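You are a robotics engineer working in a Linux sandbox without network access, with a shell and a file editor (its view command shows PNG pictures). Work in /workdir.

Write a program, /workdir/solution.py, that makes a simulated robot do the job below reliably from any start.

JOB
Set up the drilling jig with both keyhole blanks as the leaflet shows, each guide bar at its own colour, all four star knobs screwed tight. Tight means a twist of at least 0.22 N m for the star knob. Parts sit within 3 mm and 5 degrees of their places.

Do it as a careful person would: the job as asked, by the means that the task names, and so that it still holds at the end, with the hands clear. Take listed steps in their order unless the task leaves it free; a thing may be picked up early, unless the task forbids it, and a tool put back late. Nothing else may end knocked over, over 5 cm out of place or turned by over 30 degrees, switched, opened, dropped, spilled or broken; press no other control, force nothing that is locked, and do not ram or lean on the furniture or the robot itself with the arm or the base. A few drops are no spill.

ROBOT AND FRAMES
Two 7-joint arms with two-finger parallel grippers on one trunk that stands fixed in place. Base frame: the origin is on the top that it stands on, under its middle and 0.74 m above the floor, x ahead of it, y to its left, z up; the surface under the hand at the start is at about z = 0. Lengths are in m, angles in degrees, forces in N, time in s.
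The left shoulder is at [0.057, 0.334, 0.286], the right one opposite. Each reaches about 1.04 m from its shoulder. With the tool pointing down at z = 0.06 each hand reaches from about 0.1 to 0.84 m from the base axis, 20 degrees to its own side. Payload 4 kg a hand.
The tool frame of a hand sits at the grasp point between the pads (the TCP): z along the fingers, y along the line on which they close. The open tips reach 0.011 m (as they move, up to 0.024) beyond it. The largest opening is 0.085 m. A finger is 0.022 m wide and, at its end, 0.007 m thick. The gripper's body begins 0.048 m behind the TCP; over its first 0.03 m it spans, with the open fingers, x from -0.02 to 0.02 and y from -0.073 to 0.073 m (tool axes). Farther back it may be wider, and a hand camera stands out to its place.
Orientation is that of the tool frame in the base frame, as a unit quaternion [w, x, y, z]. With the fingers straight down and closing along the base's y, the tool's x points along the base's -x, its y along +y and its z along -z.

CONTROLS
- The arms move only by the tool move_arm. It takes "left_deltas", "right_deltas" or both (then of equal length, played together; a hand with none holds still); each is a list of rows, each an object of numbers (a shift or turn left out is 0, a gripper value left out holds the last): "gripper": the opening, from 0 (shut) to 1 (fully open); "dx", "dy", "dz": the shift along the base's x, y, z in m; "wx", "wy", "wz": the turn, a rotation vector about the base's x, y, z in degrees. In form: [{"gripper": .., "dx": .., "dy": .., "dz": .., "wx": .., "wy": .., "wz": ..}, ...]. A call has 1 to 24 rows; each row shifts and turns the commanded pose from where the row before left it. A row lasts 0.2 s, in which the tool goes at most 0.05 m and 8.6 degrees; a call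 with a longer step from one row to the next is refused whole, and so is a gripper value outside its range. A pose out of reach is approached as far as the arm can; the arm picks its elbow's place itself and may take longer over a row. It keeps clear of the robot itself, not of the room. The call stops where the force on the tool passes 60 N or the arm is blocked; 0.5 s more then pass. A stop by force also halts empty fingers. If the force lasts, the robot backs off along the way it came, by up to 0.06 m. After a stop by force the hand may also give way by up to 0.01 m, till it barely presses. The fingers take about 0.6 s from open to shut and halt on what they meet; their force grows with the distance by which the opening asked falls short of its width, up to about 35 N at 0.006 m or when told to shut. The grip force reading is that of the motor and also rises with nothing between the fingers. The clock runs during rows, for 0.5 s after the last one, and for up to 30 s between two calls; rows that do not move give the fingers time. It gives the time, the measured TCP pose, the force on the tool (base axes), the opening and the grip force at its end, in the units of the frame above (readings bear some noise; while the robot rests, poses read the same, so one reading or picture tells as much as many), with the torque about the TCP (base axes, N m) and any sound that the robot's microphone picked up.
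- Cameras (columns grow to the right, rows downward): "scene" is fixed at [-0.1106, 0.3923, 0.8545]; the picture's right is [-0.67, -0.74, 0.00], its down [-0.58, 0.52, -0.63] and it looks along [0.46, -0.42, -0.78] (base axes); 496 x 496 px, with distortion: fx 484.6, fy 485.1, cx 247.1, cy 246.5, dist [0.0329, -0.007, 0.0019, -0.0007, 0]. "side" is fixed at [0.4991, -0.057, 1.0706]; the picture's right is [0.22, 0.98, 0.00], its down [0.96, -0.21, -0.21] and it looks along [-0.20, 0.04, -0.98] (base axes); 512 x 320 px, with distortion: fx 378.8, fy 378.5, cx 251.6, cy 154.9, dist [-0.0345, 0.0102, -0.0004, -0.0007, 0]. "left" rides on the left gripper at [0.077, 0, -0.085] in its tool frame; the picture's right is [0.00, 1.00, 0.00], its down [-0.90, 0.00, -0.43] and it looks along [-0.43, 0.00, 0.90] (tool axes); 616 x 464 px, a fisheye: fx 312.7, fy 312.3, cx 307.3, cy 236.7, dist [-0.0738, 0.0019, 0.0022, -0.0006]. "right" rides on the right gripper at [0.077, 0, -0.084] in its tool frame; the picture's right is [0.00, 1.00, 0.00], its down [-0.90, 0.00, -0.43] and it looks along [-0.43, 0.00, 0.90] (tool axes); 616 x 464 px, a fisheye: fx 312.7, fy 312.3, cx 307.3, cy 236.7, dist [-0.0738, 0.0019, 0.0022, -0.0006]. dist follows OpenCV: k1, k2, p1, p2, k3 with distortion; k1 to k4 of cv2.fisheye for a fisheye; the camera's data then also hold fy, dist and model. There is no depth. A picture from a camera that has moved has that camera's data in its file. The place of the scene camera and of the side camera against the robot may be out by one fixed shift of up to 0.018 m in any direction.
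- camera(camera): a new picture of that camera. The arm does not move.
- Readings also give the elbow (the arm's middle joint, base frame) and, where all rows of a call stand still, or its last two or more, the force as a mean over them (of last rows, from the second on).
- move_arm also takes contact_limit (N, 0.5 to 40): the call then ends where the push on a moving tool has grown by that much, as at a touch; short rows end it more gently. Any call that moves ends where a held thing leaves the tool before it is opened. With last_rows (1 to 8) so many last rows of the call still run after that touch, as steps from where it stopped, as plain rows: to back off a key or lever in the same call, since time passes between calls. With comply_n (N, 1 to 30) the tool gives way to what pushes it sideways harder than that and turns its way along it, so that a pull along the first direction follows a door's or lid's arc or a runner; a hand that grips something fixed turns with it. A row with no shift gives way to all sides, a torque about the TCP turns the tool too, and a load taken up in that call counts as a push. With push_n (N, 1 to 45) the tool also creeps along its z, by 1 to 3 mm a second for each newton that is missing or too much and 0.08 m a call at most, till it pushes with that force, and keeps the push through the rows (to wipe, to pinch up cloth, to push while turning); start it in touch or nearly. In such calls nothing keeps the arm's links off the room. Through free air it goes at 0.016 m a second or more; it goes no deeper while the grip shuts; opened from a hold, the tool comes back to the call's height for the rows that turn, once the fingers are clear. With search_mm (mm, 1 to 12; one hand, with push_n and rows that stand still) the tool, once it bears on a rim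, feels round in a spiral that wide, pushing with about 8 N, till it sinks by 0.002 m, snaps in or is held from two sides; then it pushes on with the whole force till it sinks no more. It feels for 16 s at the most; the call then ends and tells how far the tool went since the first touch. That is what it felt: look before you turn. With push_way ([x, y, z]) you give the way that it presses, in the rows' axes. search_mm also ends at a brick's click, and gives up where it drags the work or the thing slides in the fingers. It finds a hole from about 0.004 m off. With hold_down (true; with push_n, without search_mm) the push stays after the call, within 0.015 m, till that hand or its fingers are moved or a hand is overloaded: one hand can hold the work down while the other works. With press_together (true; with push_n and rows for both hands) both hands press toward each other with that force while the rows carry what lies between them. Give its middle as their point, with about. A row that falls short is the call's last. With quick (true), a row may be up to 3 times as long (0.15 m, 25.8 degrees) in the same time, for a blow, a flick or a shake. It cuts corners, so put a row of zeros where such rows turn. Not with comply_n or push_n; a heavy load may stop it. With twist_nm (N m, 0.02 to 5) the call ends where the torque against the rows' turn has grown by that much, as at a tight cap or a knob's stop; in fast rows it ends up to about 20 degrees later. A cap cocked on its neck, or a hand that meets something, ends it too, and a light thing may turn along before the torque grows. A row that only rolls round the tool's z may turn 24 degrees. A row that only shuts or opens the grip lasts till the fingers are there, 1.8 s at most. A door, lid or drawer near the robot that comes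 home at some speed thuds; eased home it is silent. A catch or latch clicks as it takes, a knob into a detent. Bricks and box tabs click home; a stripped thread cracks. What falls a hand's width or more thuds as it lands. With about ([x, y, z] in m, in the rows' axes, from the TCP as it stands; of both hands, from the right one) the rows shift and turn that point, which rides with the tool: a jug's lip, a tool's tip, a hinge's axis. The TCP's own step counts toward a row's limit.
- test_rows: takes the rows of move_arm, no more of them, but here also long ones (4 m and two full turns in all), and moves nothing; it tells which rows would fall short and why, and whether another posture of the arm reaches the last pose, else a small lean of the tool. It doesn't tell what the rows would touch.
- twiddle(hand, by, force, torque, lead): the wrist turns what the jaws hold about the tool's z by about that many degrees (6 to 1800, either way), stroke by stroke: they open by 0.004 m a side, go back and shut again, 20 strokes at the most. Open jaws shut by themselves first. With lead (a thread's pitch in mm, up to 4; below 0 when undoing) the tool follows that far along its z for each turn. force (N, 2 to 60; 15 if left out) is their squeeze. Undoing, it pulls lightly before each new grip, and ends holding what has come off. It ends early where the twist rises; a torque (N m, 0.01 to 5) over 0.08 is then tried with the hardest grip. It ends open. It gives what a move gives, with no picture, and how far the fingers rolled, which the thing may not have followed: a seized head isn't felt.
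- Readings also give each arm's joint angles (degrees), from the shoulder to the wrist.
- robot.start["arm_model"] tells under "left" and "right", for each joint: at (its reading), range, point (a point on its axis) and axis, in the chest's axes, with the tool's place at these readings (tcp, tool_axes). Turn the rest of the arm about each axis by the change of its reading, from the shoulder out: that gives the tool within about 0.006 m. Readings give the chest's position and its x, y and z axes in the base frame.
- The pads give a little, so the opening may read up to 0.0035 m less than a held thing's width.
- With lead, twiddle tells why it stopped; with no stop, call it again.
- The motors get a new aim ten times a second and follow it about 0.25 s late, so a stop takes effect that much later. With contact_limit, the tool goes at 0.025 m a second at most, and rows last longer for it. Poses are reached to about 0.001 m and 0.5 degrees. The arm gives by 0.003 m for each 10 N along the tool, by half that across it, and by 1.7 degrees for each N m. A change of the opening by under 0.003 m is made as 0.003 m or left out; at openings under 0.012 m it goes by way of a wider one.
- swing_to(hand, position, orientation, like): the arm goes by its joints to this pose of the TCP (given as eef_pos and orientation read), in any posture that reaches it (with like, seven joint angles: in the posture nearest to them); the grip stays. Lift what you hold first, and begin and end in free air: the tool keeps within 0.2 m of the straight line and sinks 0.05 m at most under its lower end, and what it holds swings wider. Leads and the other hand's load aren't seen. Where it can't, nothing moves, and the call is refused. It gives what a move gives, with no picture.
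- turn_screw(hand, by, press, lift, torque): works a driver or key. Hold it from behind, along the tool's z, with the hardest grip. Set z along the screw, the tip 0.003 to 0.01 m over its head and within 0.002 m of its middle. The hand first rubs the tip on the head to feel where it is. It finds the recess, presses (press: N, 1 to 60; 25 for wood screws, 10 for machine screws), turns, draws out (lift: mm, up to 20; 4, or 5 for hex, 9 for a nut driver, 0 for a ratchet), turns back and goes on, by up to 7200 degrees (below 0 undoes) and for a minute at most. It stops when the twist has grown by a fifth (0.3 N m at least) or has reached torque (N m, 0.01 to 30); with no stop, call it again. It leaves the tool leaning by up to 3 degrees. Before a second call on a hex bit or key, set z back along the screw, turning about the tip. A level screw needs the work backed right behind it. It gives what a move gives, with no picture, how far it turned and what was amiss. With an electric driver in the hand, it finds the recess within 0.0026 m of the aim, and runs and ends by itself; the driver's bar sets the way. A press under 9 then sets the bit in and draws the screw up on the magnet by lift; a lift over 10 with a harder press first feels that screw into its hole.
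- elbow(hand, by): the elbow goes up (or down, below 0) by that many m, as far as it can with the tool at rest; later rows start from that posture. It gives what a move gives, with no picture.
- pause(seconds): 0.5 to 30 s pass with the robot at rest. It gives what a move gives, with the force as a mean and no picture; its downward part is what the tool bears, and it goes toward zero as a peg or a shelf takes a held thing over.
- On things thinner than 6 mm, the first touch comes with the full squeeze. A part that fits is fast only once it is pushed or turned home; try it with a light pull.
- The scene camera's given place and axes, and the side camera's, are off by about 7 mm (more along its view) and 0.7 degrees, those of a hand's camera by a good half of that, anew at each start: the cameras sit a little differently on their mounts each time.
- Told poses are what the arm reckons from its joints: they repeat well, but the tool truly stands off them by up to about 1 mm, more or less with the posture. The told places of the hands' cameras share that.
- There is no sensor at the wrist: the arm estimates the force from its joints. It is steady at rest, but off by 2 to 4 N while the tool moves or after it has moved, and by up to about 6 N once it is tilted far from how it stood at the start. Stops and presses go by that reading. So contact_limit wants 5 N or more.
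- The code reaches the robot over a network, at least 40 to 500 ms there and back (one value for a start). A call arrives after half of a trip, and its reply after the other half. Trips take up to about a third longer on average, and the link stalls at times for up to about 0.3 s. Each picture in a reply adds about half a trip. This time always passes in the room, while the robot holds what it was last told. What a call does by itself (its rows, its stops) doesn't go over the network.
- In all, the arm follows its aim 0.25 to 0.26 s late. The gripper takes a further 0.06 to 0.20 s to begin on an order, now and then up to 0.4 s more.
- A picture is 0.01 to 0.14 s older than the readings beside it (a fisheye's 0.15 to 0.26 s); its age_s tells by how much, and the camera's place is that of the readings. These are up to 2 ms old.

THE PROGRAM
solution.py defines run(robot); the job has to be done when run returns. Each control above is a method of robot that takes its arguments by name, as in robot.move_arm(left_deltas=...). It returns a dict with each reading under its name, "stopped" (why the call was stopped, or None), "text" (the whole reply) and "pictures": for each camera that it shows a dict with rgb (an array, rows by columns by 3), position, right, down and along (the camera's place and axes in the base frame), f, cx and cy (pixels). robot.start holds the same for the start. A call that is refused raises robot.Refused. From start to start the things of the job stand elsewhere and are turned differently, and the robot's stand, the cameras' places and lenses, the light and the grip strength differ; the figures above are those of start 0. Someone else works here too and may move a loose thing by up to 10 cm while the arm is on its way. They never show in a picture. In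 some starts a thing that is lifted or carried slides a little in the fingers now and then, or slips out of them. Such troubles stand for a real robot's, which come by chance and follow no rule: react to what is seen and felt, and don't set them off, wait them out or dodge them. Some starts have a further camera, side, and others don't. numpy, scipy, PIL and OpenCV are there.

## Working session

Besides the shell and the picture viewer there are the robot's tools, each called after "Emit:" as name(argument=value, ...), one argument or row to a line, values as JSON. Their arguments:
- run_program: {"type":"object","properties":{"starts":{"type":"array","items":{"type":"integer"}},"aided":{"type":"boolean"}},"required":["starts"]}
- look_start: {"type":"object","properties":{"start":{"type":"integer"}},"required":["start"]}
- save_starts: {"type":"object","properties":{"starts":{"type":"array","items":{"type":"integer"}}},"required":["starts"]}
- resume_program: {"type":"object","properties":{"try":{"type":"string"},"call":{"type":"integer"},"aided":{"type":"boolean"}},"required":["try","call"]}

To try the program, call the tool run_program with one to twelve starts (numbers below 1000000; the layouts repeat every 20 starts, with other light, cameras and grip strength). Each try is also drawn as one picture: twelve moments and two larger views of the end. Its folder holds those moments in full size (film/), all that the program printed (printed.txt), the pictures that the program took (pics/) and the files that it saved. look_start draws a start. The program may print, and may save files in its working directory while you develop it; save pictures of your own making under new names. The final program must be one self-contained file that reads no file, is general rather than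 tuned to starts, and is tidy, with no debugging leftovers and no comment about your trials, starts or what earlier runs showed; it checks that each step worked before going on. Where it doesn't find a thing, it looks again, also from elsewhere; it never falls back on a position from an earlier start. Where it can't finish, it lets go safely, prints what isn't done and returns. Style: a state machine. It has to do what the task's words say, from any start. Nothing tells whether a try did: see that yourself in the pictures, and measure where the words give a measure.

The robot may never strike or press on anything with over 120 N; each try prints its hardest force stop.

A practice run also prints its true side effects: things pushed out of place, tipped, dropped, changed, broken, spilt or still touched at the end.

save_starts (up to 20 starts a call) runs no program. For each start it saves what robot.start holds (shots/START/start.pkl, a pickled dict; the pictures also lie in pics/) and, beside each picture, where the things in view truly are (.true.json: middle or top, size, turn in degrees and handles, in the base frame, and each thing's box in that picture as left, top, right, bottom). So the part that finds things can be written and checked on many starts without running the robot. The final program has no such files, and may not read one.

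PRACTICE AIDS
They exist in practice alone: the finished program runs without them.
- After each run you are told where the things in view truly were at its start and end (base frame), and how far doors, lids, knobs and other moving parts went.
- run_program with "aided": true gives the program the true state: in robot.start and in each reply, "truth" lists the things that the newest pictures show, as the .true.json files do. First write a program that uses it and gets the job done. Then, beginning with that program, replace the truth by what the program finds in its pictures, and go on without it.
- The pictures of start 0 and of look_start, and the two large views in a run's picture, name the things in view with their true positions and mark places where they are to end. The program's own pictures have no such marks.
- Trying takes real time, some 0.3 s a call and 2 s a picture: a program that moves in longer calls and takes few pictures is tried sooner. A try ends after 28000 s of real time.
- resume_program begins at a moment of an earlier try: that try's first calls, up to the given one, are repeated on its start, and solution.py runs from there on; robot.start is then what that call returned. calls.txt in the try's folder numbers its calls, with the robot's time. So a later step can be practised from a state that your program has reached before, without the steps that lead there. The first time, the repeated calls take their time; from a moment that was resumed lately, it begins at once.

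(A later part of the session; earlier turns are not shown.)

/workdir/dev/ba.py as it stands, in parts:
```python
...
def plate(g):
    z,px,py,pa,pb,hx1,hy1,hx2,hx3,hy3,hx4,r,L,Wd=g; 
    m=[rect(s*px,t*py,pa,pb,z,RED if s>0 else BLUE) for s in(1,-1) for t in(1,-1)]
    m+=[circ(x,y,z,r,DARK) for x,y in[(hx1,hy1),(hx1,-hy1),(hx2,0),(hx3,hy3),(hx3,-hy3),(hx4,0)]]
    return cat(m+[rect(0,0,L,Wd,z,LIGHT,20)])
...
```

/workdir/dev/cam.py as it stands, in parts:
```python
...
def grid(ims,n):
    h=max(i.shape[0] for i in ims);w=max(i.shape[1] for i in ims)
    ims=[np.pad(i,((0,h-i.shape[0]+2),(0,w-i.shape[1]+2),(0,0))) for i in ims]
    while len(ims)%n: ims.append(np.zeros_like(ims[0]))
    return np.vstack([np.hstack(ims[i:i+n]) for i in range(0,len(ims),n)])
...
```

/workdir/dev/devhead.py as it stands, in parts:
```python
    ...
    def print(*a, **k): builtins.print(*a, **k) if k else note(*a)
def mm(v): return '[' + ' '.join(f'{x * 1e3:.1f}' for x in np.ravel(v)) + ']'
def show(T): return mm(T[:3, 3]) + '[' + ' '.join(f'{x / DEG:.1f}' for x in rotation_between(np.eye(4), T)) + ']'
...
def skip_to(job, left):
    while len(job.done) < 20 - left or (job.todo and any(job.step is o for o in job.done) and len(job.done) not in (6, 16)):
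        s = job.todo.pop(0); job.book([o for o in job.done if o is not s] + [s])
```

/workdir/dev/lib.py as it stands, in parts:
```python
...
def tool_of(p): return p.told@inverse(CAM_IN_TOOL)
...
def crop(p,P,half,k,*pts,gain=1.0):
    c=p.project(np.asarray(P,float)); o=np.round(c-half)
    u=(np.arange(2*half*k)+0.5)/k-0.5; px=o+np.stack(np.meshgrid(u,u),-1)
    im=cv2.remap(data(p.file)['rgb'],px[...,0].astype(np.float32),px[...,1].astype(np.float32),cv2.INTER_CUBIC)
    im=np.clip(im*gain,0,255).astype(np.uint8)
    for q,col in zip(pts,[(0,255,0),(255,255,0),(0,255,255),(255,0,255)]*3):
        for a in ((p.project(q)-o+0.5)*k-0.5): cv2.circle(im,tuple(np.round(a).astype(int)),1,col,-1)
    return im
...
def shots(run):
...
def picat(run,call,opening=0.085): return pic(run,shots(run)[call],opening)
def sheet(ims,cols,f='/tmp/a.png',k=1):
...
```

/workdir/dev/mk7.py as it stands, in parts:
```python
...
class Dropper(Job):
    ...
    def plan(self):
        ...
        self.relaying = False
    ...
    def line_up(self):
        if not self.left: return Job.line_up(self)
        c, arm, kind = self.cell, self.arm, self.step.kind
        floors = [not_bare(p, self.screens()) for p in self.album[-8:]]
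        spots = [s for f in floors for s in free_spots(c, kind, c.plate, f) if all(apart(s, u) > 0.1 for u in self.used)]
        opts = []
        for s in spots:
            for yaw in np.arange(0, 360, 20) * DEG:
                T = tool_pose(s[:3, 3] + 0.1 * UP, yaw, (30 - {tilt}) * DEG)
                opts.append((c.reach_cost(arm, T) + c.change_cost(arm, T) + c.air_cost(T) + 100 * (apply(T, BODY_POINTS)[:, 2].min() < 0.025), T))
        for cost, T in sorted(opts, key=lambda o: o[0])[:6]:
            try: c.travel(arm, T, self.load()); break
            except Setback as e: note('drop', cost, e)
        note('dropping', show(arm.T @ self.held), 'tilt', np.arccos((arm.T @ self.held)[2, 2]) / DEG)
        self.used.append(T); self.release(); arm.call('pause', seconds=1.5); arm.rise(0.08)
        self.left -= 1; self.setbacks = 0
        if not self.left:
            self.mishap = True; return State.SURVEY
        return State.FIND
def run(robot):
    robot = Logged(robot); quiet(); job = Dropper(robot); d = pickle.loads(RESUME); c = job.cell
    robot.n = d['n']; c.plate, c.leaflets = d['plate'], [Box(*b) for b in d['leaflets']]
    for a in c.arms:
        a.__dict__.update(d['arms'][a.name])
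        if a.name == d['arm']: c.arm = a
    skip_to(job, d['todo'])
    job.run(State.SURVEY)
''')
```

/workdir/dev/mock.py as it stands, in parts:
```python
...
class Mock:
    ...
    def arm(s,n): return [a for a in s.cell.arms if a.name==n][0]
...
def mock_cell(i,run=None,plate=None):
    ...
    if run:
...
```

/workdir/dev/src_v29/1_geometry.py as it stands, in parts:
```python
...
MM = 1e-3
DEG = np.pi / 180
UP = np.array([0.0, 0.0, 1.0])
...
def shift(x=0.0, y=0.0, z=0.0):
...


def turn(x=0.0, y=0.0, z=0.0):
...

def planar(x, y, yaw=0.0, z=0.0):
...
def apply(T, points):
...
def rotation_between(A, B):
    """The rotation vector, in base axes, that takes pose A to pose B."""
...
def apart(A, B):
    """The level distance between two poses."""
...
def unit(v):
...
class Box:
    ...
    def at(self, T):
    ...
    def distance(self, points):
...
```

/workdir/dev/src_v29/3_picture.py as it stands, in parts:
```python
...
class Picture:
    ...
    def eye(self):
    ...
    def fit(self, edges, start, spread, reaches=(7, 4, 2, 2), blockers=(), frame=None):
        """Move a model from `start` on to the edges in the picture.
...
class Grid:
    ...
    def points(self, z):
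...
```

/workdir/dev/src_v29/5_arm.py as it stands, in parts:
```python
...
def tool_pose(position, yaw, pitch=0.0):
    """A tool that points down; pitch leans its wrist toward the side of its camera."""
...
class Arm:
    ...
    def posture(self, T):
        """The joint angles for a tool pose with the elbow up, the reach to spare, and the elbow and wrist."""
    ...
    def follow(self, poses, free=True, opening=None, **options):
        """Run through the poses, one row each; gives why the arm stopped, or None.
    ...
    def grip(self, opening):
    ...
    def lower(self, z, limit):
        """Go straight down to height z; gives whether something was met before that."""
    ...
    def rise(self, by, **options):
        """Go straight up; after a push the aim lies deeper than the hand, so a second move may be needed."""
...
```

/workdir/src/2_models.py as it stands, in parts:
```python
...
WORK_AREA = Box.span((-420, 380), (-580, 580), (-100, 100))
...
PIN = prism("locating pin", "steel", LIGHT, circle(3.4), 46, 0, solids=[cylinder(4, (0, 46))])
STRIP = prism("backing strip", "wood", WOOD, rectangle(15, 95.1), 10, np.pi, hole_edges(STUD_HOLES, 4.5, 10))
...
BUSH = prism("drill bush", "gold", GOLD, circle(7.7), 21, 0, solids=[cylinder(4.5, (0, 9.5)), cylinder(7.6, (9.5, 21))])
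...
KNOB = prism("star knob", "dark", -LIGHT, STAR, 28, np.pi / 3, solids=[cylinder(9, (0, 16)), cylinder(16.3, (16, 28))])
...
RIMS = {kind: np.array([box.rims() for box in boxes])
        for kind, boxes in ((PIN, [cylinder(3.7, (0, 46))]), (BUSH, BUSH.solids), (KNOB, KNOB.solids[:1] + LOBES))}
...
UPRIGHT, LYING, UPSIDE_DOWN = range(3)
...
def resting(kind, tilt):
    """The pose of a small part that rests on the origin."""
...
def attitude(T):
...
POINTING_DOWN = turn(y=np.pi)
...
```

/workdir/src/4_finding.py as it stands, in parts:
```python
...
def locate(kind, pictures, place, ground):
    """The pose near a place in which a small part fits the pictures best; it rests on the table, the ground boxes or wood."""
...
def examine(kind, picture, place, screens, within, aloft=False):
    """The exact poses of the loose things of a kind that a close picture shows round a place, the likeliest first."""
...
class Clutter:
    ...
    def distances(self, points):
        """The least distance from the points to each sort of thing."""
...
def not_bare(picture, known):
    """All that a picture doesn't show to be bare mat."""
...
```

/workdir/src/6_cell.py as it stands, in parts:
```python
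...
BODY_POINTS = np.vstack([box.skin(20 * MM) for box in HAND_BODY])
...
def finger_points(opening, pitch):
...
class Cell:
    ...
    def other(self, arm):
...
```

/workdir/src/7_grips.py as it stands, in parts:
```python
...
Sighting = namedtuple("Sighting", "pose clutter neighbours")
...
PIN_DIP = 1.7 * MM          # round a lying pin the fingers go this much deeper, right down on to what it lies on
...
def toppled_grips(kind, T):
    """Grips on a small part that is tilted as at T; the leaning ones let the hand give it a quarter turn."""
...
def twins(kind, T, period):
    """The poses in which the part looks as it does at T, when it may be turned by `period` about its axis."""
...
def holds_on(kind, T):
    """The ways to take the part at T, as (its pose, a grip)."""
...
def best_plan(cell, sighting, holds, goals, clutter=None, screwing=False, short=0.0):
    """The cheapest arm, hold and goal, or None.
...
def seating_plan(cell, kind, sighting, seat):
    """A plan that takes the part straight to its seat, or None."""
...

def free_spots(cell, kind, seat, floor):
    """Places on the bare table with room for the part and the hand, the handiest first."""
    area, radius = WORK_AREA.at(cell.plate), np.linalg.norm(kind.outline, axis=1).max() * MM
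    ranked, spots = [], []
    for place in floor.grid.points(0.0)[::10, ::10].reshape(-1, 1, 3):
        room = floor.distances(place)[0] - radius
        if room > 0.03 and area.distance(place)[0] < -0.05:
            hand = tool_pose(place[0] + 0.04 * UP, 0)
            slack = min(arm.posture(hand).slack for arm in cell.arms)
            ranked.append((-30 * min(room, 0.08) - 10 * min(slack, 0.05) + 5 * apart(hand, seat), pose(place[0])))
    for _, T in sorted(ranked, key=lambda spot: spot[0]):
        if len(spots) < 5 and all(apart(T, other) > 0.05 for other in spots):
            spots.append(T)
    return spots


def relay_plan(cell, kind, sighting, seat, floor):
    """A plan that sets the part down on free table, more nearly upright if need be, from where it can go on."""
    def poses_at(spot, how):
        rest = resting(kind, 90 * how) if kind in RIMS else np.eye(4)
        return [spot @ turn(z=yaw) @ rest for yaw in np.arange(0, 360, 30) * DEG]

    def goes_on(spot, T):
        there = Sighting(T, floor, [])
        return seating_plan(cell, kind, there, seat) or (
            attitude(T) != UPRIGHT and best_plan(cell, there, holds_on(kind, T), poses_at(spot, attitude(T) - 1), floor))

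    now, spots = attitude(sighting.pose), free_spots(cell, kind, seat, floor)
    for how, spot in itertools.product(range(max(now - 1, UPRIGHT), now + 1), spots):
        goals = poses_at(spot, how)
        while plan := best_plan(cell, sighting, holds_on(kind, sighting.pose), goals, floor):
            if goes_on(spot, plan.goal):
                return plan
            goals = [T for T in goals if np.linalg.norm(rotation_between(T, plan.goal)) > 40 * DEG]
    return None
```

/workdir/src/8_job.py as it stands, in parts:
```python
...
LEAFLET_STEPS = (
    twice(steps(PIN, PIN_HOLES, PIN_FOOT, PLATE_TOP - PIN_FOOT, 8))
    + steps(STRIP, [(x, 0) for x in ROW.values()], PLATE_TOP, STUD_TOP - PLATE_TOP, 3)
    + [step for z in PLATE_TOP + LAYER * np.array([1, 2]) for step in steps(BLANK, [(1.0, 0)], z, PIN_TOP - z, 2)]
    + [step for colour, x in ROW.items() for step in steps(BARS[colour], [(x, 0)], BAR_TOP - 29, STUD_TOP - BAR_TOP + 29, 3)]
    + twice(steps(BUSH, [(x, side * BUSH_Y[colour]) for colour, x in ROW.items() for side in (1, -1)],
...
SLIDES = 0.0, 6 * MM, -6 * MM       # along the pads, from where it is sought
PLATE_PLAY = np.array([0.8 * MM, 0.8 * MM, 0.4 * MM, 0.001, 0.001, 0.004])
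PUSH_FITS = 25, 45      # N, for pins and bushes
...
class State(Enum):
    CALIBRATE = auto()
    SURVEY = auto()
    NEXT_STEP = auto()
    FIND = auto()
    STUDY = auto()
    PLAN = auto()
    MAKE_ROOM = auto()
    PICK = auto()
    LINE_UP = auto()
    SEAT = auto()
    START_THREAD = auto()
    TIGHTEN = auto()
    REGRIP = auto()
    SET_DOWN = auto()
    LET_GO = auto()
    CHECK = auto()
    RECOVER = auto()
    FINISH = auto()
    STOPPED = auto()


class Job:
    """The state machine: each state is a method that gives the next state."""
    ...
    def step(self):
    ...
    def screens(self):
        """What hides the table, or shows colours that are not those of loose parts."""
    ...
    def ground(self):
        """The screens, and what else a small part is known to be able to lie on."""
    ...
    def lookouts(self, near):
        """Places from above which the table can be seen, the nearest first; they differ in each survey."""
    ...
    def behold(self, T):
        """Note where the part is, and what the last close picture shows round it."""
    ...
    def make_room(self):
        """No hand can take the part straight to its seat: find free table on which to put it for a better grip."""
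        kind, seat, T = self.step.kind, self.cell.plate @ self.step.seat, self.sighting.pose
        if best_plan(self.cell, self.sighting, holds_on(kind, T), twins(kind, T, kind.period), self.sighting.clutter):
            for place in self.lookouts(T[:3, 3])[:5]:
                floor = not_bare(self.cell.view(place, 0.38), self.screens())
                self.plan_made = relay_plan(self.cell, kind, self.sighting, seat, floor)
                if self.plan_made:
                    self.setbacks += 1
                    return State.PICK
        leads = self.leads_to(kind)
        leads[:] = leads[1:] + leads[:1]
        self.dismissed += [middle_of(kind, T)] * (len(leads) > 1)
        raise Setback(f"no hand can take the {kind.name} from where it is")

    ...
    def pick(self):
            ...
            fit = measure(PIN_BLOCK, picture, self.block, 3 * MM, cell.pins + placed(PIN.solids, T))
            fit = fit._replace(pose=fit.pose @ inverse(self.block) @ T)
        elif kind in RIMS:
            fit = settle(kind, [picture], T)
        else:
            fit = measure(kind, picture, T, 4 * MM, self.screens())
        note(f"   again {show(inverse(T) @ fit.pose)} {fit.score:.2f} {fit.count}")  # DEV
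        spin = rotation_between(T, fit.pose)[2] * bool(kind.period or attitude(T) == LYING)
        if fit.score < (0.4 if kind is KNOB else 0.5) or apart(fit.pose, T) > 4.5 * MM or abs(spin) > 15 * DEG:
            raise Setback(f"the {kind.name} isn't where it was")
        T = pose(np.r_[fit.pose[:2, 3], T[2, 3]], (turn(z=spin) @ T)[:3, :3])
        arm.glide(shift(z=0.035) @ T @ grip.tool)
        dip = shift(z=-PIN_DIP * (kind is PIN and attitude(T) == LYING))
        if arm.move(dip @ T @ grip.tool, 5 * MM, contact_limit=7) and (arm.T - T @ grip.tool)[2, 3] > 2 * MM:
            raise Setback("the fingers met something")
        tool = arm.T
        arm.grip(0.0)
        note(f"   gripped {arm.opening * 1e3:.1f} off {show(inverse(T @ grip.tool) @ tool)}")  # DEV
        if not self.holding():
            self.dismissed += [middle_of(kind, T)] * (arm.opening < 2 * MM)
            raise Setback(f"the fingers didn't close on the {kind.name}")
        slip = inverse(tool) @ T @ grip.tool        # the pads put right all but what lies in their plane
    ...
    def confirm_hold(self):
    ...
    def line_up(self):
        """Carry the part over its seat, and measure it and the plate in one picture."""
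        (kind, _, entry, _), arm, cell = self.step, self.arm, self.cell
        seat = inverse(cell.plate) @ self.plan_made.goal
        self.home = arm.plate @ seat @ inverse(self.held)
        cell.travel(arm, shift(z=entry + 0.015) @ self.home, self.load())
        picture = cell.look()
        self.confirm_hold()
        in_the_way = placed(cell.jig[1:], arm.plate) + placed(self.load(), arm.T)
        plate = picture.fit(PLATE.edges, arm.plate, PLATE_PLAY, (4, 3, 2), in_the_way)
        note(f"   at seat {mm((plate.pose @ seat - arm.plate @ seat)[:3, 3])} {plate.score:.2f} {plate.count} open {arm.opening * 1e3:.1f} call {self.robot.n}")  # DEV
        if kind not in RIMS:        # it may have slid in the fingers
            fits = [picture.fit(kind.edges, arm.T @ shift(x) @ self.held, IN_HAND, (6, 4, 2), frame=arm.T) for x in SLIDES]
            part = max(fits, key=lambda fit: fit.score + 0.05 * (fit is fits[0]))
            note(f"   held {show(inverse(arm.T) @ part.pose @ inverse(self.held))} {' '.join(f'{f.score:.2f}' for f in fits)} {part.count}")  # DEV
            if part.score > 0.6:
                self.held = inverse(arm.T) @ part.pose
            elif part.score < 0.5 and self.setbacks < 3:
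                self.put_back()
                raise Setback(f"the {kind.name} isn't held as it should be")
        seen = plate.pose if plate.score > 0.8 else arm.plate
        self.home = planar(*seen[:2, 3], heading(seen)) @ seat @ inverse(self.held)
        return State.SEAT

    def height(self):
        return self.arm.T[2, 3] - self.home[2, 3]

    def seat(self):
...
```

```bash
cd /workdir; cat > dev/t41.py <<'E'
import sys;sys.path.insert(0,'dev')
from mock import *
import lib
run='030_start87'; c=mock_cell(7,run); c.leaflets=c.found
j=Job(c.robot); j.cell=c; S=shots(run)
def note(*a): pass
lib.note=note
def sh(p): return p and (round(p.cost,1),p.arm.name,show(p.source@p.grip.tool@POINTING_DOWN),round(p.grip.width*1e3),show(p.goal))
def setup(left,arm):
    j.todo,j.done=list(LEAFLET_STEPS),[]; skip_to(j,left)
    while any(j.step is o for o in j.done): j.todo.pop(0)
    c.arm=c.arms[arm]
if __name__=='__main__':
  for left,kind,first,place,calls in ((13,STRIP,528,(.0714,-.2304,0),(533,553)),(6,BUSH,1237,(.162,.0545,0),(1255,1295))):
    setup(left,0); ns=[n for n in S if n>first][:3]
    j.picture=picat(run,ns[0])
    T=next(examine(kind,j.picture,np.array(place),j.screens(),0.15)) if kind is STRIP else locate(kind,[picat(run,n) for n in ns],np.array(place),j.ground()).pose
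    j.behold(T); print(kind.name,show(T)); seat=c.plate@j.step.seat; H=holds_on(kind,T)
    print('back',sh(best_plan(c,j.sighting,H,twins(kind,T,kind.period),j.sighting.clutter)))
    for n in [n for n in S if calls[0]<n<calls[1]]:
        p=picat(run,n)
        if p.eye[2]<0.35: continue
        floor=not_bare(p,j.screens()); spots=free_spots(c,kind,seat,floor); print(n,mm(p.eye),[mm(s[:2,3]) for s in spots])
        for s in spots:
            how=max(attitude(T)-1,0); rest=resting(kind,90*how) if kind in RIMS else np.eye(4)
            G=[s@turn(z=y)@rest for y in np.arange(0,360,30)*DEG]; t0=time.time()
            q=best_plan(c,j.sighting,H,G,floor); print('   ',sh(q),q and bool(seating_plan(c,kind,Sighting(q.goal,floor,[]),seat)),round(time.time()-t0,1),flush=True)
E
python3 dev/t41.py
```

```text
backing strip [71.4 -230.4 -0.1][0.0 0.0 91.7]
back (np.float64(5.9), 'left', '[128.2 -228.7 26.7][-15.6 -0.2 -177.6]', 30, '[71.4 -230.4 -0.1][0.0 0.0 91.7]')
536 [190.4 -226.7 368.4] []
540 [188.3 -50.9 369.1] []
544 [251.6 -393.0 369.0] []
548 [382.7 -86.9 369.4] []
552 [52.5 203.7 370.0] []
drill bush [162.0 54.2 21.0][-18.8 179.0 0.0]
back (np.float64(1.7), 'left', '[162.0 54.2 25.5][-0.0 -0.0 -18.0]', 16, '[162.0 54.2 21.0][-177.8 28.2 -0.0]')
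1256 [128.4 -0.2 376.4] ['[128.4 -25.2]', '[128.4 -75.2]', '[103.4 -125.2]', '[103.4 24.8]', '[128.4 -175.2]']
    None None 18.5
    None None 17.4
    None None 18.7
    None None 17.5
    None None 16.6
1260 [412.0 -103.3 376.5] ['[162.0 -78.3]', '[412.0 121.7]', '[362.0 -278.3]', '[462.0 146.7]', '[237.0 -303.3]']
    None None 17.6
    None None 17.4
    None None 17.8
    None None 17.4
    None None 17.1
1264 [111.9 -286.5 376.9] ['[136.9 -61.5]', '[161.9 -111.5]', '[361.9 -261.5]', '[86.9 -86.5]', '[236.9 -361.5]']
    None None 17.9
    None None 17.3
    None None 18.0
    None None 18.1
    None None 16.7
1287 [-149.6 248.1 369.4] ['[100.4 73.1]', '[0.4 148.1]', '[50.4 98.1]', '[-24.6 98.1]', '[-24.6 198.1]']
    None None 17.0
    None None 17.6
    None None 17.7
    None None 18.2
    None None 17.5
1294 [508.7 366.7 369.3] ['[433.7 291.7]', '[533.7 241.7]', '[408.7 241.7]', '[383.7 291.7]', '[333.7 316.7]']
    None None 17.9
    None None 17.6
    None None 17.4
    None None 17.2
    None None 17.1
```

```bash
cd /workdir; cat > dev/t42.py <<'E'
import sys;sys.path.insert(0,'dev')
from lib import *
for kind in (BUSH,KNOB):
  up=resting(kind,180); 
  for g in toppled_grips(kind,up):
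    T=up@g.tool; f0=apply(T,finger_points(round(g.width+8*MM,4),3*MM))[:,2].min(); b0=apply(T,BODY_POINTS)[:,2].min()
    out=[]
    for tw in twins(kind,resting(kind,90),np.pi/2 if kind is BUSH else kind.period):
        U=tw@g.tool; f=apply(U,finger_points(round(g.width+5*MM,4),3*MM))[:,2].min(); b=apply(U,BODY_POINTS)[:,2].min()
        out.append((min(f,b-7*MM),f,b,U[2,2]))
    _,f,b,z=max(out)
    r=rotation_between(np.eye(4),T@POINTING_DOWN)/DEG
    if abs(r[2])<90 and b0>0.005 and b>-0.005: print(kind.name,show(T@POINTING_DOWN),f"cost {g.cost:.1f} pick f {f0*1e3:.1f} b {b0*1e3:.1f} | set f {f*1e3:.1f} b {b*1e3:.1f} z {z:.2f}")
E
python3 dev/t42.py
```

```text
drill bush [-8.7 0.0 27.9][0.0 -23.0 0.0] cost 2.9 pick f 1.7 b 63.6 | set f -3.2 b -3.5 z -0.39
drill bush [-2.2 0.0 27.8][0.0 -30.0 0.0] cost 2.5 pick f 1.7 b 48.5 | set f -11.7 b 2.6 z -0.50
drill bush [-4.2 0.0 27.8][0.0 -30.0 0.0] cost 2.3 pick f 1.7 b 48.5 | set f -9.7 b 4.6 z -0.50
drill bush [-6.2 0.0 27.8][0.0 -30.0 0.0] cost 2.3 pick f 1.7 b 48.5 | set f -7.7 b 6.6 z -0.50
drill bush [-8.2 0.0 27.8][0.0 -30.0 0.0] cost 2.9 pick f 1.7 b 48.5 | set f -5.7 b 8.6 z -0.50
drill bush [-10.2 0.0 27.8][0.0 -30.0 0.0] cost 3.5 pick f 1.7 b 48.5 | set f -3.7 b 10.6 z -0.50
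drill bush [-3.3 0.0 27.4][0.0 -35.0 0.0] cost 3.1 pick f 1.7 b 37.3 | set f -11.9 b 12.7 z -0.57
drill bush [-5.3 0.0 27.4][0.0 -35.0 0.0] cost 2.3 pick f 1.7 b 37.3 | set f -9.9 b 14.7 z -0.57
drill bush [-7.3 0.0 27.4][0.0 -35.0 0.0] cost 2.4 pick f 1.7 b 37.3 | set f -7.9 b 16.7 z -0.57
drill bush [-9.3 0.0 27.4][0.0 -35.0 0.0] cost 3.1 pick f 1.7 b 37.3 | set f -5.9 b 18.7 z -0.57
drill bush [13.3 0.0 26.2][0.0 45.0 0.0] cost 4.2 pick f 1.6 b 46.0 | set f -3.8 b 8.8 z -0.71
drill bush [11.3 0.0 26.2][0.0 45.0 0.0] cost 3.3 pick f 1.6 b 46.0 | set f -5.8 b 6.8 z -0.71
drill bush [9.3 0.0 26.2][0.0 45.0 0.0] cost 2.6 pick f 1.6 b 46.0 | set f -7.8 b 4.8 z -0.71
drill bush [7.3 0.0 26.2][0.0 45.0 0.0] cost 3.3 pick f 1.6 b 46.0 | set f -9.8 b 2.8 z -0.71
drill bush [5.3 0.0 26.2][0.0 45.0 0.0] cost 4.2 pick f 1.6 b 46.0 | set f -11.8 b 0.8 z -0.71
drill bush [15.4 0.0 24.2][0.0 55.0 0.0] cost 4.1 pick f 1.6 b 26.0 | set f -2.9 b 32.9 z -0.82
drill bush [13.4 0.0 24.2][0.0 55.0 0.0] cost 3.2 pick f 1.6 b 26.0 | set f -4.9 b 30.9 z -0.82
drill bush [11.4 0.0 24.2][0.0 55.0 0.0] cost 3.6 pick f 1.6 b 26.0 | set f -6.9 b 28.9 z -0.82
drill bush [9.4 0.0 24.2][0.0 55.0 0.0] cost 4.2 pick f 1.6 b 26.0 | set f -8.9 b 26.9 z -0.82
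drill bush [7.4 0.0 24.2][0.0 55.0 0.0] cost 4.9 pick f 1.6 b 26.0 | set f -10.9 b 24.9 z -0.82
star knob [-12.9 -0.0 26.6][-0.0 -16.0 0.0] cost 3.4 pick f 2.3 b 67.2 | set f 10.8 b -4.5 z -0.28
star knob [-0.2 0.0 26.9][0.0 -23.0 -0.0] cost 1.9 pick f 2.3 b 62.6 | set f -4.0 b -4.9 z -0.39
star knob [-2.2 0.0 26.9][0.0 -23.0 -0.0] cost 1.8 pick f 2.3 b 62.6 | set f -2.0 b -2.9 z -0.39
star knob [-4.2 0.0 26.9][0.0 -23.0 -0.0] cost 1.8 pick f 2.3 b 62.6 | set f 0.0 b -0.9 z -0.39
star knob [-6.2 0.0 26.9][0.0 -23.0 -0.0] cost 2.3 pick f 2.3 b 62.6 | set f 2.0 b 1.1 z -0.39
star knob [-8.2 0.0 26.9][0.0 -23.0 -0.0] cost 2.7 pick f 2.3 b 62.6 | set f 4.0 b 3.1 z -0.39
star knob [-10.2 0.0 26.9][0.0 -23.0 -0.0] cost 3.3 pick f 2.3 b 62.6 | set f 6.0 b 5.1 z -0.39
star knob [0.4 0.0 26.8][0.0 -30.0 0.0] cost 3.7 pick f 2.2 b 47.6 | set f -6.4 b 7.1 z -0.50
star knob [-1.6 0.0 26.8][0.0 -30.0 0.0] cost 2.3 pick f 2.2 b 47.6 | set f -4.4 b 9.1 z -0.50
star knob [-3.6 -0.0 26.8][0.0 -30.0 0.0] cost 2.1 pick f 2.2 b 47.6 | set f -2.4 b 11.1 z -0.50
star knob [-5.6 0.0 26.8][0.0 -30.0 0.0] cost 2.2 pick f 2.2 b 47.6 | set f -0.4 b 13.1 z -0.50
star knob [-7.6 0.0 26.8][0.0 -30.0 0.0] cost 2.7 pick f 2.2 b 47.6 | set f 1.6 b 15.1 z -0.50
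star knob [-9.6 -0.0 26.8][0.0 -30.0 0.0] cost 3.3 pick f 2.2 b 47.6 | set f 3.6 b 17.1 z -0.50
star knob [-2.6 -0.0 26.6][-0.0 -35.0 0.0] cost 3.0 pick f 2.2 b 36.5 | set f -4.6 b 19.1 z -0.57
star knob [-4.6 0.0 26.6][-0.0 -35.0 0.0] cost 2.2 pick f 2.2 b 36.5 | set f -2.6 b 21.1 z -0.57
star knob [-6.6 0.0 26.6][-0.0 -35.0 0.0] cost 2.3 pick f 2.2 b 36.5 | set f -0.6 b 23.1 z -0.57
star knob [-8.6 0.0 26.6][-0.0 -35.0 0.0] cost 3.0 pick f 2.2 b 36.5 | set f 1.4 b 25.1 z -0.57
star knob [-10.6 -0.0 26.6][-0.0 -35.0 0.0] cost 3.7 pick f 2.2 b 36.5 | set f 3.4 b 27.1 z -0.57
star knob [12.5 -0.0 25.4][0.0 45.0 0.0] cost 4.0 pick f 2.1 b 45.2 | set f 3.5 b 15.2 z -0.71
star knob [10.5 -0.0 25.4][0.0 45.0 0.0] cost 3.1 pick f 2.1 b 45.2 | set f 1.5 b 13.2 z -0.71
star knob [8.5 -0.0 25.4][0.0 45.0 0.0] cost 2.5 pick f 2.1 b 45.2 | set f -0.5 b 11.2 z -0.71
star knob [6.5 0.0 25.4][0.0 45.0 0.0] cost 3.1 pick f 2.1 b 45.2 | set f -2.5 b 9.2 z -0.71
star knob [4.5 -0.0 25.4][0.0 45.0 0.0] cost 4.0 pick f 2.1 b 45.2 | set f -4.5 b 7.2 z -0.71
star knob [14.5 0.0 23.6][-0.0 55.0 -0.0] cost 4.0 pick f 2.0 b 25.4 | set f 4.5 b 39.1 z -0.82
star knob [12.5 0.0 23.6][-0.0 55.0 -0.0] cost 3.1 pick f 2.0 b 25.4 | set f 2.5 b 37.1 z -0.82
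star knob [10.5 0.0 23.6][-0.0 55.0 -0.0] cost 3.5 pick f 2.0 b 25.4 | set f 0.5 b 35.1 z -0.82
star knob [8.5 0.0 23.6][-0.0 55.0 -0.0] cost 4.0 pick f 2.0 b 25.4 | set f -1.5 b 33.1 z -0.82
star knob [6.5 -0.0 23.6][-0.0 55.0 -0.0] cost 4.7 pick f 2.0 b 25.4 | set f -3.5 b 31.1 z -0.82
```

```bash
cd /workdir; for r in runs/02[1-9]_*; do [ -f $r/notes.txt ] && echo "$(basename $r) calls $(tail -1 $r/calls.txt | cut -d' ' -f1) slips: $(awk '/^==/{k=$3" "$4} /left the tool|left the fingers/{printf "%s(%s); ", k, $1}' $r/notes.txt)"; done; cat runs/02[1-9]_*/notes.txt | grep -E '^[A-Z_]+:' | sed -E 's/stopped in row [0-9]+//; s/\((left|right) hand\)//' | cut -c1-80 | sort | uniq -c | sort -rn | head -30
```

```text
021_start21 calls 653 slips: 
021_start22 calls 690 slips: 
021_start23 calls 580 slips: keyhole blank(SEAT:); 
021_start27 calls 892 slips: 
024_start63 calls 1066 slips: red guide(PICK:); drill bush(LINE_UP:); star knob(LINE_UP:); 
024_start66 calls 1024 slips: locating pin(PICK:); 
024_start67 calls  slips: 
024_start70 calls 625 slips: 
024_start71 calls 739 slips: 
024_start72 calls 694 slips: 
024_start73 calls  slips: 
024_start74 calls 587 slips: 
024_start75 calls 751 slips: 
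024_start76 calls 648 slips: 
024_start77 calls 851 slips: locating pin(PICK:); star knob(SET_DOWN:); 
024_start79 calls  slips: 
026_start77 calls 787 slips: 
027_start63 calls 998 slips: star knob(SET_DOWN:); 
028_start70 calls 999 slips: 
029_start80 calls 632 slips: 
029_start81 calls  slips: 
029_start82 calls 617 slips: 
029_start83 calls  slips: 
029_start84 calls 686 slips: 
029_start85 calls 668 slips: 
029_start86 calls  slips: 
029_start87 calls 721 slips: locating pin(LINE_UP:); 
029_start88 calls  slips: 
029_start89 calls 619 slips: 
029_start91 calls 668 slips: 
029_start94 calls 797 slips: red guide(LINE_UP:); drill bush(LINE_UP:); 
     32 LINE_UP: the hand fell short
     23 LINE_UP: swing_to was refused: it found no way there; nothing moved
     16 MAKE_ROOM: no hand can take the drill bush from where it is
     11 MAKE_ROOM: no hand can take the locating pin from where it is
     10 MAKE_ROOM: no hand can take the star knob from where it is
      5 SEAT: the star knob doesn't go home
      4 PICK: the fingers met something
      3 SEAT: the blue guide bar doesn't go home
      3 PICK: stopped on the way:  : the held thing left the tool; the commanded pose is
      3 LINE_UP: stopped on the way: stopped : the held thing left the tool; the command
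      2 START_THREAD: the thread hasn't caught
      2 LINE_UP: stopped on the way:  : the held thing left the tool; the commanded pose
      1 STUDY: that is no locating pin, or it has been moved
      1 SET_DOWN: stopped on the way: stopped : the held thing left the tool; the comman
      1 SET_DOWN: stopped on the way:  : the held thing left the tool; the commanded pos
      1 SEAT: the keyhole blank has left the fingers
      1 PICK: the fingers didn't close on the star knob
      1 PICK: the fingers didn't close on the drill bush
      1 PICK: the drill bush isn't where it was
      1 PICK: the blue guide bar isn't where it was
      1 MAKE_ROOM: no hand can take the backing strip from where it is
      1 LINE_UP: the backing strip isn't held as it should be
      1 CHECK: the keyhole blank isn't in its placetail: cannot open 'runs/024_start67/calls.txt' for reading: No such file or directory
tail: cannot open 'runs/024_start73/calls.txt' for reading: No such file or directory
tail: cannot open 'runs/024_start79/calls.txt' for reading: No such file or directory
tail: cannot open 'runs/029_start81/calls.txt' for reading: No such file or directory
tail: cannot open 'runs/029_start83/calls.txt' for reading: No such file or directory
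tail: cannot open 'runs/029_start86/calls.txt' for reading: No such file or directory
tail: cannot open 'runs/029_start88/calls.txt' for reading: No such file or directory
```

```bash
cd /workdir; cat > dev/t43.py <<'E'
import sys;sys.path.insert(0,'dev')
from lib import *
ims=[]
for run,n,w in (('030_start87',324,.008),('030_start87',465,.008),('029_start94',497,.0156),('029_start94',606,.0156),('029_start94',537,.0156),('029_start80',108,.008)):
    p=picat(run,n,w); T=tool_of(p); im=crop(p,apply(T,[0,0,0.025]),90,2,gain=1.4); cv2.putText(im,f"{run} {n}",(3,14),0,0.5,(0,255,0)); ims.append(im)
sheet(ims,3)
E
python3 dev/t43.py; dev/lg 030_start87 312 338 170
```

```text
312 t=579.2 right: 1rows dy=-0.6 dz=-14.4 -> [461.8 -62.2 81.9] F [-1.0 3.7 0.8] open 0.0161 
313 t=581.4 right: 8rows dz=-36.8 contact_limit: 7 -> [461.1 -62.4 45.3] F [0.4 2.4 0.4] open 0.0161 
314 t=582.5 right: 1rows g=0.0 -> [460.9 -62.5 45.0] F [0.3 1.9 0.9] open 0.008 
315 t=583.7 right: 3rows dz=30.0 -> [460.8 -62.3 75.1] F [1.0 3.7 -1.0] open 0.008 
316 t=586.1 right: 7rows dz=160.7 -> [461.4 -62.2 236.1] F [0.8 3.4 -0.3] open 0.008 
317 swing_to hand: right position: [0.262 -0.144 0.176]  REFUSED it found no way there; nothing moved
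318 swing_to hand: right position: [0.518 -0.208 0.15]  REFUSED it found no way there; nothing moved
319 t=588.6 swing_to hand: right position: [0.55 -0.142 0.201]  -> [549.8 -141.8 200.6] F [1.0 3.4 1.6] open 0.008 
320 t=590.8 swing_to hand: right position: [0.518 -0.208 0.15]  -> [517.4 -207.9 150.5] F [1.5 1.0 0.5] open 0.008 
321 t=594.5 swing_to hand: right position: [0.262 -0.144 0.176]  -> [261.6 -144.7 175.9] F [-0.3 -0.3 -0.8] open 0.008 
322 t=595.9 right: 4rows dx=0.6 dz=-97.0 -> [262.6 -143.6 78.8] F [-1.5 -0.5 -0.1] open 0.008 
324 camera right
325 t=598.2 right: 1rows dx=-1.0 dz=-7.9 -> [261.2 -144.5 70.2] F [-3.1 -2.8 1.1] open 0.008 
326 t=599.6 right: 6rows dz=-22.7 contact_limit: 8 -> [261.2 -144.1 64.9] F [-2.9 -1.6 0.3] open 0.008 
327 t=600.8 right: 5rows dz=-17.0 contact_limit: 8 -> [261.5 -143.9 64.9] F [-2.7 -1.4 -0.4] open 0.008 
328 t=618.1 right: 2rows push_n: 12 push_way: [0 0 -1] search_mm: 4 -> [263.2 -147.8 60.7] F [-1.9 3.1 9.4] open 0.0085 
329 t=619.2 right: 4rows dz=-12.8 contact_limit: 8 -> [263.5 -148.6 60.9] F [-3.2 0.0 1.6] open 0.008 
330 t=636.5 right: 2rows push_n: 12 push_way: [0 0 -1] search_mm: 4 -> [260.2 -151.3 57.1] F [-1.7 -0.9 8.7] open 0.008 
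331 t=637.6 right: 3rows dz=-9.2 contact_limit: 8 -> [259.6 -151.4 56.2] F [-2.0 -1.0 -0.7] open 0.008 
332 t=638.7 right: 1rows g=0.15294117647058825 -> [259.5 -151.5 56.5] F [-2.0 -0.7 -0.8] open 0.0129 
333 t=640.1 right: 4rows dz=35.0 -> [259.3 -151.4 91.7] F [-1.0 -0.2 -1.1] open 0.0129 
334 t=641.1 right: 1rows dz=23.8 -> [259.4 -151.3 116.3] F [-2.5 -1.6 -2.3] open 0.0129 
335 t=644.0 swing_to hand: right position: [0.238 -0.159 0.115]  -> [237.1 -159.2 115.6] F [1.2 0.8 -1.1] open 0.0129 
336 t=645.4 right: 1rows dx=0.5 dz=-22.4 g=0.0 -> [238.1 -159.3 93.0] F [-0.4 1.0 -0.1] open 0.0 
337 t=647.2 right: 6rows dz=-20.8 contact_limit: 6 -> [238.2 -158.9 71.9] F [0.3 0.8 0.5] open 0.0 
338 t=648.5 right: 3rows dz=25.0 -> [238.0 -159.3 96.9] F [0.5 1.2 -2.3] open 0.0 
```

View /tmp/a.png

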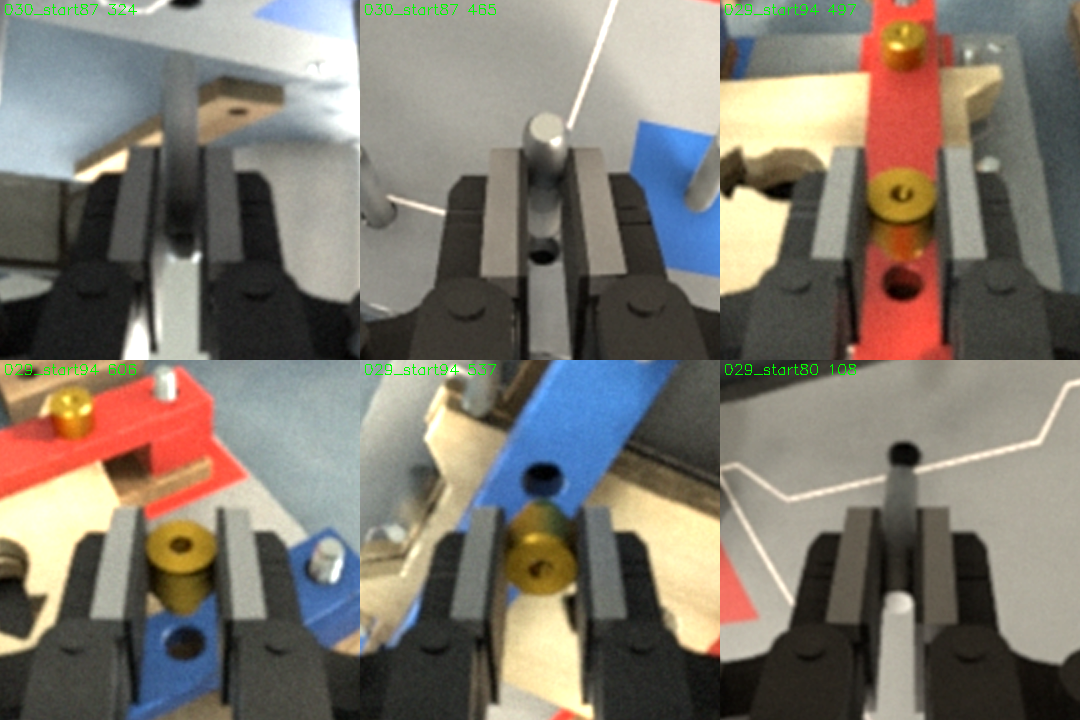

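```bash
cd /workdir; cp -r src dev/src_v30; python3 - <<'E'
import sys; sys.path.insert(0,'dev'); from sub import sub
s=open('src/7_grips.py').read()
a=s.index('def free_spots'); 
s=s[:a]+'''def free_spots(cell, kind, seat, floor):
    """Places on the bare table with room for the part and the hand, the handiest first; each as the poses that fit there."""
    area, footprint = WORK_AREA.at(cell.plate), kind.edges.points * [1, 1, 0]
    ranked, spots = [], []
    for place in floor.grid.points(0.0)[::10, ::10].reshape(-1, 1, 3):
        if floor.distances(place)[0] > 0.03 and area.distance(place)[0] < -0.05:
            poses = [planar(*place[0, :2], yaw) for yaw in np.arange(0, 360, 30) * DEG]
            rooms = [floor.distances(apply(T, footprint))[0] for T in poses]
            hand = tool_pose(place[0] + 0.04 * UP, 0)
            slack = min(arm.posture(hand).slack for arm in cell.arms)
            ranked.append((-30 * min(max(rooms), 0.08) - 10 * min(slack, 0.05) + 5 * apart(hand, seat),
                           [T for T, room in zip(poses, rooms) if room > (0.03 if kind in RIMS else 0.02)]))
    for _, poses in sorted(ranked, key=lambda spot: spot[0]):
        if poses and len(spots) < 5 and all(apart(poses[0], other[0]) > 0.05 for other in spots):
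            spots.append(poses)
    return spots


def relay_plan(cell, kind, sighting, seat, floor):
    """A plan that sets the part down on free table, more nearly upright if need be, from where it can go on."""
    def poses_at(spot, how):
        return [T @ resting(kind, 90 * how) for T in spot] if kind in RIMS else spot

    def goes_on(spot, T):
        there = Sighting(T, floor, [])
        return seating_plan(cell, kind, there, seat) or (
            attitude(T) != UPRIGHT and best_plan(cell, there, holds_on(kind, T), poses_at(spot, attitude(T) - 1), floor))

    now, spots = attitude(sighting.pose), free_spots(cell, kind, seat, floor)
    short = 7 * MM if kind is BUSH and now == UPSIDE_DOWN else 0.0      # on its side, the fingertips reach below it
    for how, spot in itertools.product(range(max(now - 1, UPRIGHT), now + 1), spots):
        goals = poses_at(spot, how)
        while plan := best_plan(cell, sighting, holds_on(kind, sighting.pose), goals, floor, short=short):
            if goes_on(spot, plan.goal):
                return plan
            goals = [T for T in goals if np.linalg.norm(rotation_between(T, plan.goal)) > 40 * DEG]
    return None
'''
open('src/7_grips.py','w').write(s)
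sub('8','''    SEAT = auto()
''','''    PROBE = auto()
    SEAT = auto()
''')
sub('8','''        return State.SEAT

    def height(self):
        return self.arm.T[2, 3] - self.home[2, 3]
''','''        return State.PROBE if attitude(self.plan_made.source) == LYING else State.SEAT

    def height(self):
        return self.arm.T[2, 3] - self.home[2, 3]

    def probe(self):
        """A part that was taken lying is held by little, and not surely placed along the pads: try a row of places."""
        (_, _, entry, caught), arm = self.step, self.arm
        along = unit(np.cross(self.home[:3, 1], UP))
        for offset in PROBES:
            over = shift(*(offset * along + (entry + 6 * MM) * UP)) @ self.home
            arm.follow([shift(z=(over - arm.aim)[2, 3]) @ arm.aim, over])
            for _ in range(2):      # the first stop may be a false one
                arm.lower(self.home[2, 3] - 3 * MM, 7)
                note(f"   probe {offset * 1e3:.1f} {mm((arm.T - self.home)[:3, 3])} F {arm.force}")  # DEV
                self.confirm_hold()
                if self.height() < caught:
                    return State.LET_GO
        arm.rise(6 * MM)
        return State.SEAT
''')
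sub('8','''PLATE_PLAY =''','''PROBES = np.array([0, 1, -1, 2, -2, 3, -3, 4, -4]) * 1.1 * MM
PLATE_PLAY =''')
sub('8','''        if fit.score < (0.4 if kind is KNOB else 0.5) or apart(fit.pose, T) > 4.5 * MM or abs(spin) > 15 * DEG:
''','''        lying_pin = kind is PIN and attitude(T) == LYING        # its ends are hard to make out
        if fit.score < (0.4 if kind is KNOB else 0.5) or apart(fit.pose, T) > (4.5 + 2 * lying_pin) * MM or abs(spin) > 15 * DEG:
''')
sub('8','''        dip = shift(z=-PIN_DIP * (kind is PIN and attitude(T) == LYING))
''','''        dip = shift(z=-PIN_DIP * lying_pin)
''')
sub('8',"self.lookouts(T[:3, 3])[:5]","self.lookouts(T[:3, 3])[:6]")
s=open('dev/t41.py').read()
a=s.index("        floor=not_bare")
s=s[:a]+'''        floor=not_bare(p,j.screens()); t0=time.time(); spots=free_spots(c,kind,seat,floor); print(n,mm(p.eye),[(mm(s[0][:2,3]),len(s)) for s in spots])
        q=relay_plan(c,kind,j.sighting,seat,floor); print('   ',sh(q),q and sh(seating_plan(c,kind,Sighting(q.goal,floor,[]),seat)),round(time.time()-t0,1),flush=True)
'''
open('dev/t41.py','w').write(s)
E
timeout 570 python3 dev/t41.py
```

```text
backing strip [71.4 -230.4 -0.1][0.0 0.0 91.7]
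back (np.float64(5.9), 'left', '[128.2 -228.7 26.7][-15.6 -0.2 -177.6]', 30, '[71.4 -230.4 -0.1][0.0 0.0 91.7]')
536 [190.4 -226.7 368.4] [('[115.4 -51.7]', 4), ('[90.4 -101.7]', 2), ('[65.4 -151.7]', 2)]
    (np.float64(6.0), 'left', '[128.2 -228.7 26.7][-15.6 -0.2 -177.6]', 30, '[115.4 -51.7 0.0][0.0 0.0 0.0]') (np.float64(2.8), 'left', '[115.4 -73.7 25.3][0.0 -0.0 90.0]', 30, '[266.7 -110.2 18.0][0.0 0.0 0.2]') 0.9
540 [188.3 -50.9 369.1] [('[138.3 74.1]', 4), ('[113.3 -25.9]', 4), ('[88.3 24.1]', 2), ('[88.3 -75.9]', 6), ('[163.3 124.1]', 2)]
    (np.float64(6.0), 'left', '[128.2 -228.7 26.7][-15.6 -0.2 -177.6]', 30, '[113.3 -25.9 0.0][0.0 0.0 0.0]') (np.float64(9.3), 'left', '[113.3 -51.6 27.7][15.7 -15.7 89.0]', 30, '[266.7 -110.2 18.0][0.0 0.0 0.2]') 2.1
544 [251.6 -393.0 369.0] [('[226.6 -393.0]', 6), ('[151.6 -468.0]', 10), ('[201.6 -443.0]', 8), ('[276.6 -343.0]', 2), ('[176.6 -393.0]', 6)]
    (np.float64(6.0), 'left', '[128.2 -228.7 26.7][-15.6 -0.2 -177.6]', 30, '[226.6 -393.0 0.0][0.0 0.0 150.0]') (np.float64(4.9), 'left', '[238.5 -372.4 26.9][-5.2 9.1 59.8]', 30, '[266.7 -110.2 18.0][-0.0 -0.0 -179.8]') 1.4
548 [382.7 -86.9 369.4] []
    None None 0.1
552 [52.5 203.7 370.0] [('[77.5 128.7]', 6), ('[152.5 103.7]', 2), ('[177.5 153.7]', 2), ('[77.5 178.7]', 6), ('[27.5 103.7]', 2)]
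    (np.float64(6.9), 'left', '[128.2 -228.7 26.7][-15.6 -0.2 -177.6]', 30, '[77.5 128.7 0.0][0.0 0.0 60.0]') (np.float64(4.1), 'right', '[58.5 139.7 25.3][-0.0 -0.0 -30.0]', 30, '[266.7 -110.2 18.0][0.0 0.0 0.2]') 1.2
drill bush [162.0 54.2 21.0][-18.8 179.0 0.0]
back (np.float64(1.7), 'left', '[162.0 54.2 25.5][-0.0 -0.0 -18.0]', 16, '[162.0 54.2 21.0][-177.8 28.2 -0.0]')
1256 [128.4 -0.2 376.4] [('[128.4 -25.2]', 12), ('[128.4 -75.2]', 12), ('[103.4 -125.2]', 12), ('[103.4 24.8]', 12), ('[128.4 -175.2]', 12)]
    (np.float64(8.0), 'right', '[175.1 57.0 24.2][-5.8 54.8 11.1]', 16, '[133.7 -66.1 7.6][90.7 52.4 -90.7]') (np.float64(4.4), 'left', '[119.3 -90.9 27.6][8.4 -14.5 59.6]', 16, '[266.6 -73.2 47.5][0.0 0.0 30.2]') 84.8
1260 [412.0 -103.3 376.5] [('[162.0 -78.3]', 12), ('[412.0 121.7]', 12), ('[362.0 -278.3]', 12), ('[462.0 146.7]', 12), ('[237.0 -303.3]', 12)]
    (np.float64(10.8), 'right', '[177.1 57.4 24.2][-5.8 54.8 11.1]', 16, '[162.0 -67.8 7.6][69.3 69.3 -69.3]') (np.float64(4.6), 'left', '[162.0 -94.5 27.6][12.6 -12.6 89.4]', 16, '[266.6 -73.2 47.5][0.0 0.0 30.2]') 22.4
1264 [111.9 -286.5 376.9] [('[136.9 -61.5]', 12), ('[161.9 -111.5]', 12), ('[361.9 -261.5]', 12), ('[86.9 -86.5]', 12), ('[236.9 -361.5]', 12)]
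    (np.float64(8.5), 'right', '[175.1 57.0 24.2][-5.8 54.8 11.1]', 16, '[142.1 -52.4 7.6][90.7 52.4 -90.7]') (np.float64(8.1), 'left', '[128.3 -76.4 27.8][15.7 -27.2 58.6]', 16, '[266.6 -73.2 47.5][-0.0 -0.0 -104.8]') 24.2
1287 [-149.6 248.1 369.4] [('[100.4 73.1]', 12), ('[0.4 148.1]', 12), ('[50.4 98.1]', 12), ('[-24.6 98.1]', 12), ('[-24.6 198.1]', 12)]
    (np.float64(8.6), 'right', '[175.1 57.0 24.2][-5.8 54.8 11.1]', 16, '[9.5 153.3 7.6][110.4 29.6 -110.4]') (np.float64(7.3), 'left', '[-15.3 139.0 27.6][4.2 -15.6 29.8]', 16, '[266.6 -73.2 47.5][0.0 0.0 30.2]') 102.9
1294 [508.7 366.7 369.3] [('[433.7 291.7]', 12), ('[533.7 241.7]', 12), ('[408.7 241.7]', 12), ('[383.7 291.7]', 12), ('[333.7 316.7]', 12)]
    (np.float64(6.5), 'left', '[173.2 53.6 26.2][1.2 45.0 -2.8]', 16, '[444.2 291.7 7.6][-127.3 0.0 127.3]') (np.float64(8.4), 'right', '[415.6 291.7 27.6][-0.0 -16.0 -0.0]', 16, '[266.6 -73.2 47.5][0.0 0.0 -74.8]') 29.4
```

```bash
cd /workdir; python3 - <<'E'
s=open('dev/mk7.py').read()
s=s.replace("spots = [s for f in floors for s in free_spots(c, kind, c.plate, f) if all(apart(s, u) > 0.1 for u in self.used)]","spots = [s[0] for f in floors for s in free_spots(c, kind, c.plate, f) if all(apart(s[0], u) > 0.1 for u in self.used)]")
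s=s.replace("    job.run(State.SURVEY)","    job.todo = [s for s in job.todo if s.kind is job.step.kind]\n    job.run(State.SURVEY)")
open('dev/mk7.py','w').write(s)
E
cat exp.py; python3 dev/mk7.py 029_start80 12 4 110; python3 exp.py dev/e7.py
```

```text
import sys,glob
src=''.join(open(f).read() for f in sorted(glob.glob('src/*.py')))
out=src+open('dev/devhead.py').read()+'\ndef checkpoint(*a): pass\n'+open(sys.argv[1]).read()
compile(out,'solution.py','exec'); open('solution.py','w').write(out)
380
```

Emit:
resume_program(
  try="runs/029_start80",
  call=380,
)

```text
start 80: the program ran to its end; ended at 1886 s after 431 calls; force stops 0; side effects: none; picture: runs/031_start80/film.png
truly, at the start (base frame, m): locating pin middle [0.462, 0.111, 0.028], turned -90.0 degrees; locating pin middle [0.462, 0.075, 0.028], turned -90.0 degrees; locating pin middle [0.462, 0.039, 0.028], turned -90.0 degrees; locating pin middle [0.498, 0.111, 0.028], turned -90.0 degrees; locating pin middle [0.498, 0.075, 0.028], turned -90.0 degrees; locating pin middle [0.498, 0.039, 0.028], turned -90.0 degrees; backing strip middle [0.209, -0.243, 0.005], turned 91.0 degrees; keyhole blank middle [0.3, 0.183, 0.023], turned -90.0 degrees; blue guide bar middle [0.342, -0.25, 0.014], turned -90.0 degrees; drill bush middle [0.413, 0.299, 0.011], turned -158.0 degrees; drill bush middle [0.437, -0.312, 0.011], turned 65.0 degrees; backing strip middle [0.27, -0.265, 0.005], turned -89.0 degrees; keyhole blank middle [0.3, 0.307, 0.023], turned 90.0 degrees; red guide bar middle [0.39, -0.255, 0.014], turned -90.0 degrees; drill bush middle [0.304, -0.213, 0.011], turned -100.0 degrees; drill bush middle [0.561, -0.273, 0.011], turned 125.0 degrees
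truly, at the end (base frame, m): locating pin middle [0.242, -0.01, 0.028], turned -74.0 degrees; locating pin middle [0.244, -0.055, 0.028], turned -119.0 degrees; locating pin middle [0.386, 0.047, 0.028], turned -120.0 degrees; locating pin middle [0.387, -0.01, 0.028], turned -99.0 degrees; locating pin middle [0.386, -0.067, 0.028], turned -75.0 degrees; locating pin middle [0.244, 0.035, 0.028], turned -60.0 degrees; backing strip middle [0.361, -0.01, 0.023], turned 90.0 degrees; keyhole blank middle [0.316, -0.01, 0.033], turned -90.0 degrees; blue guide bar middle [0.266, -0.011, 0.043], turned -90.0 degrees; drill bush middle [0.362, 0.034, 0.058], turned 166.0 degrees; drill bush middle [0.362, -0.056, 0.058], turned 43.0 degrees; backing strip middle [0.267, -0.009, 0.023], turned -90.0 degrees; keyhole blank middle [0.318, -0.011, 0.042], turned -89.0 degrees; red guide bar middle [0.362, -0.011, 0.043], turned -90.0 degrees; drill bush middle [0.267, -0.048, 0.058], turned 168.0 degrees; drill bush middle [0.267, 0.026, 0.058], turned 75.0 degrees
```

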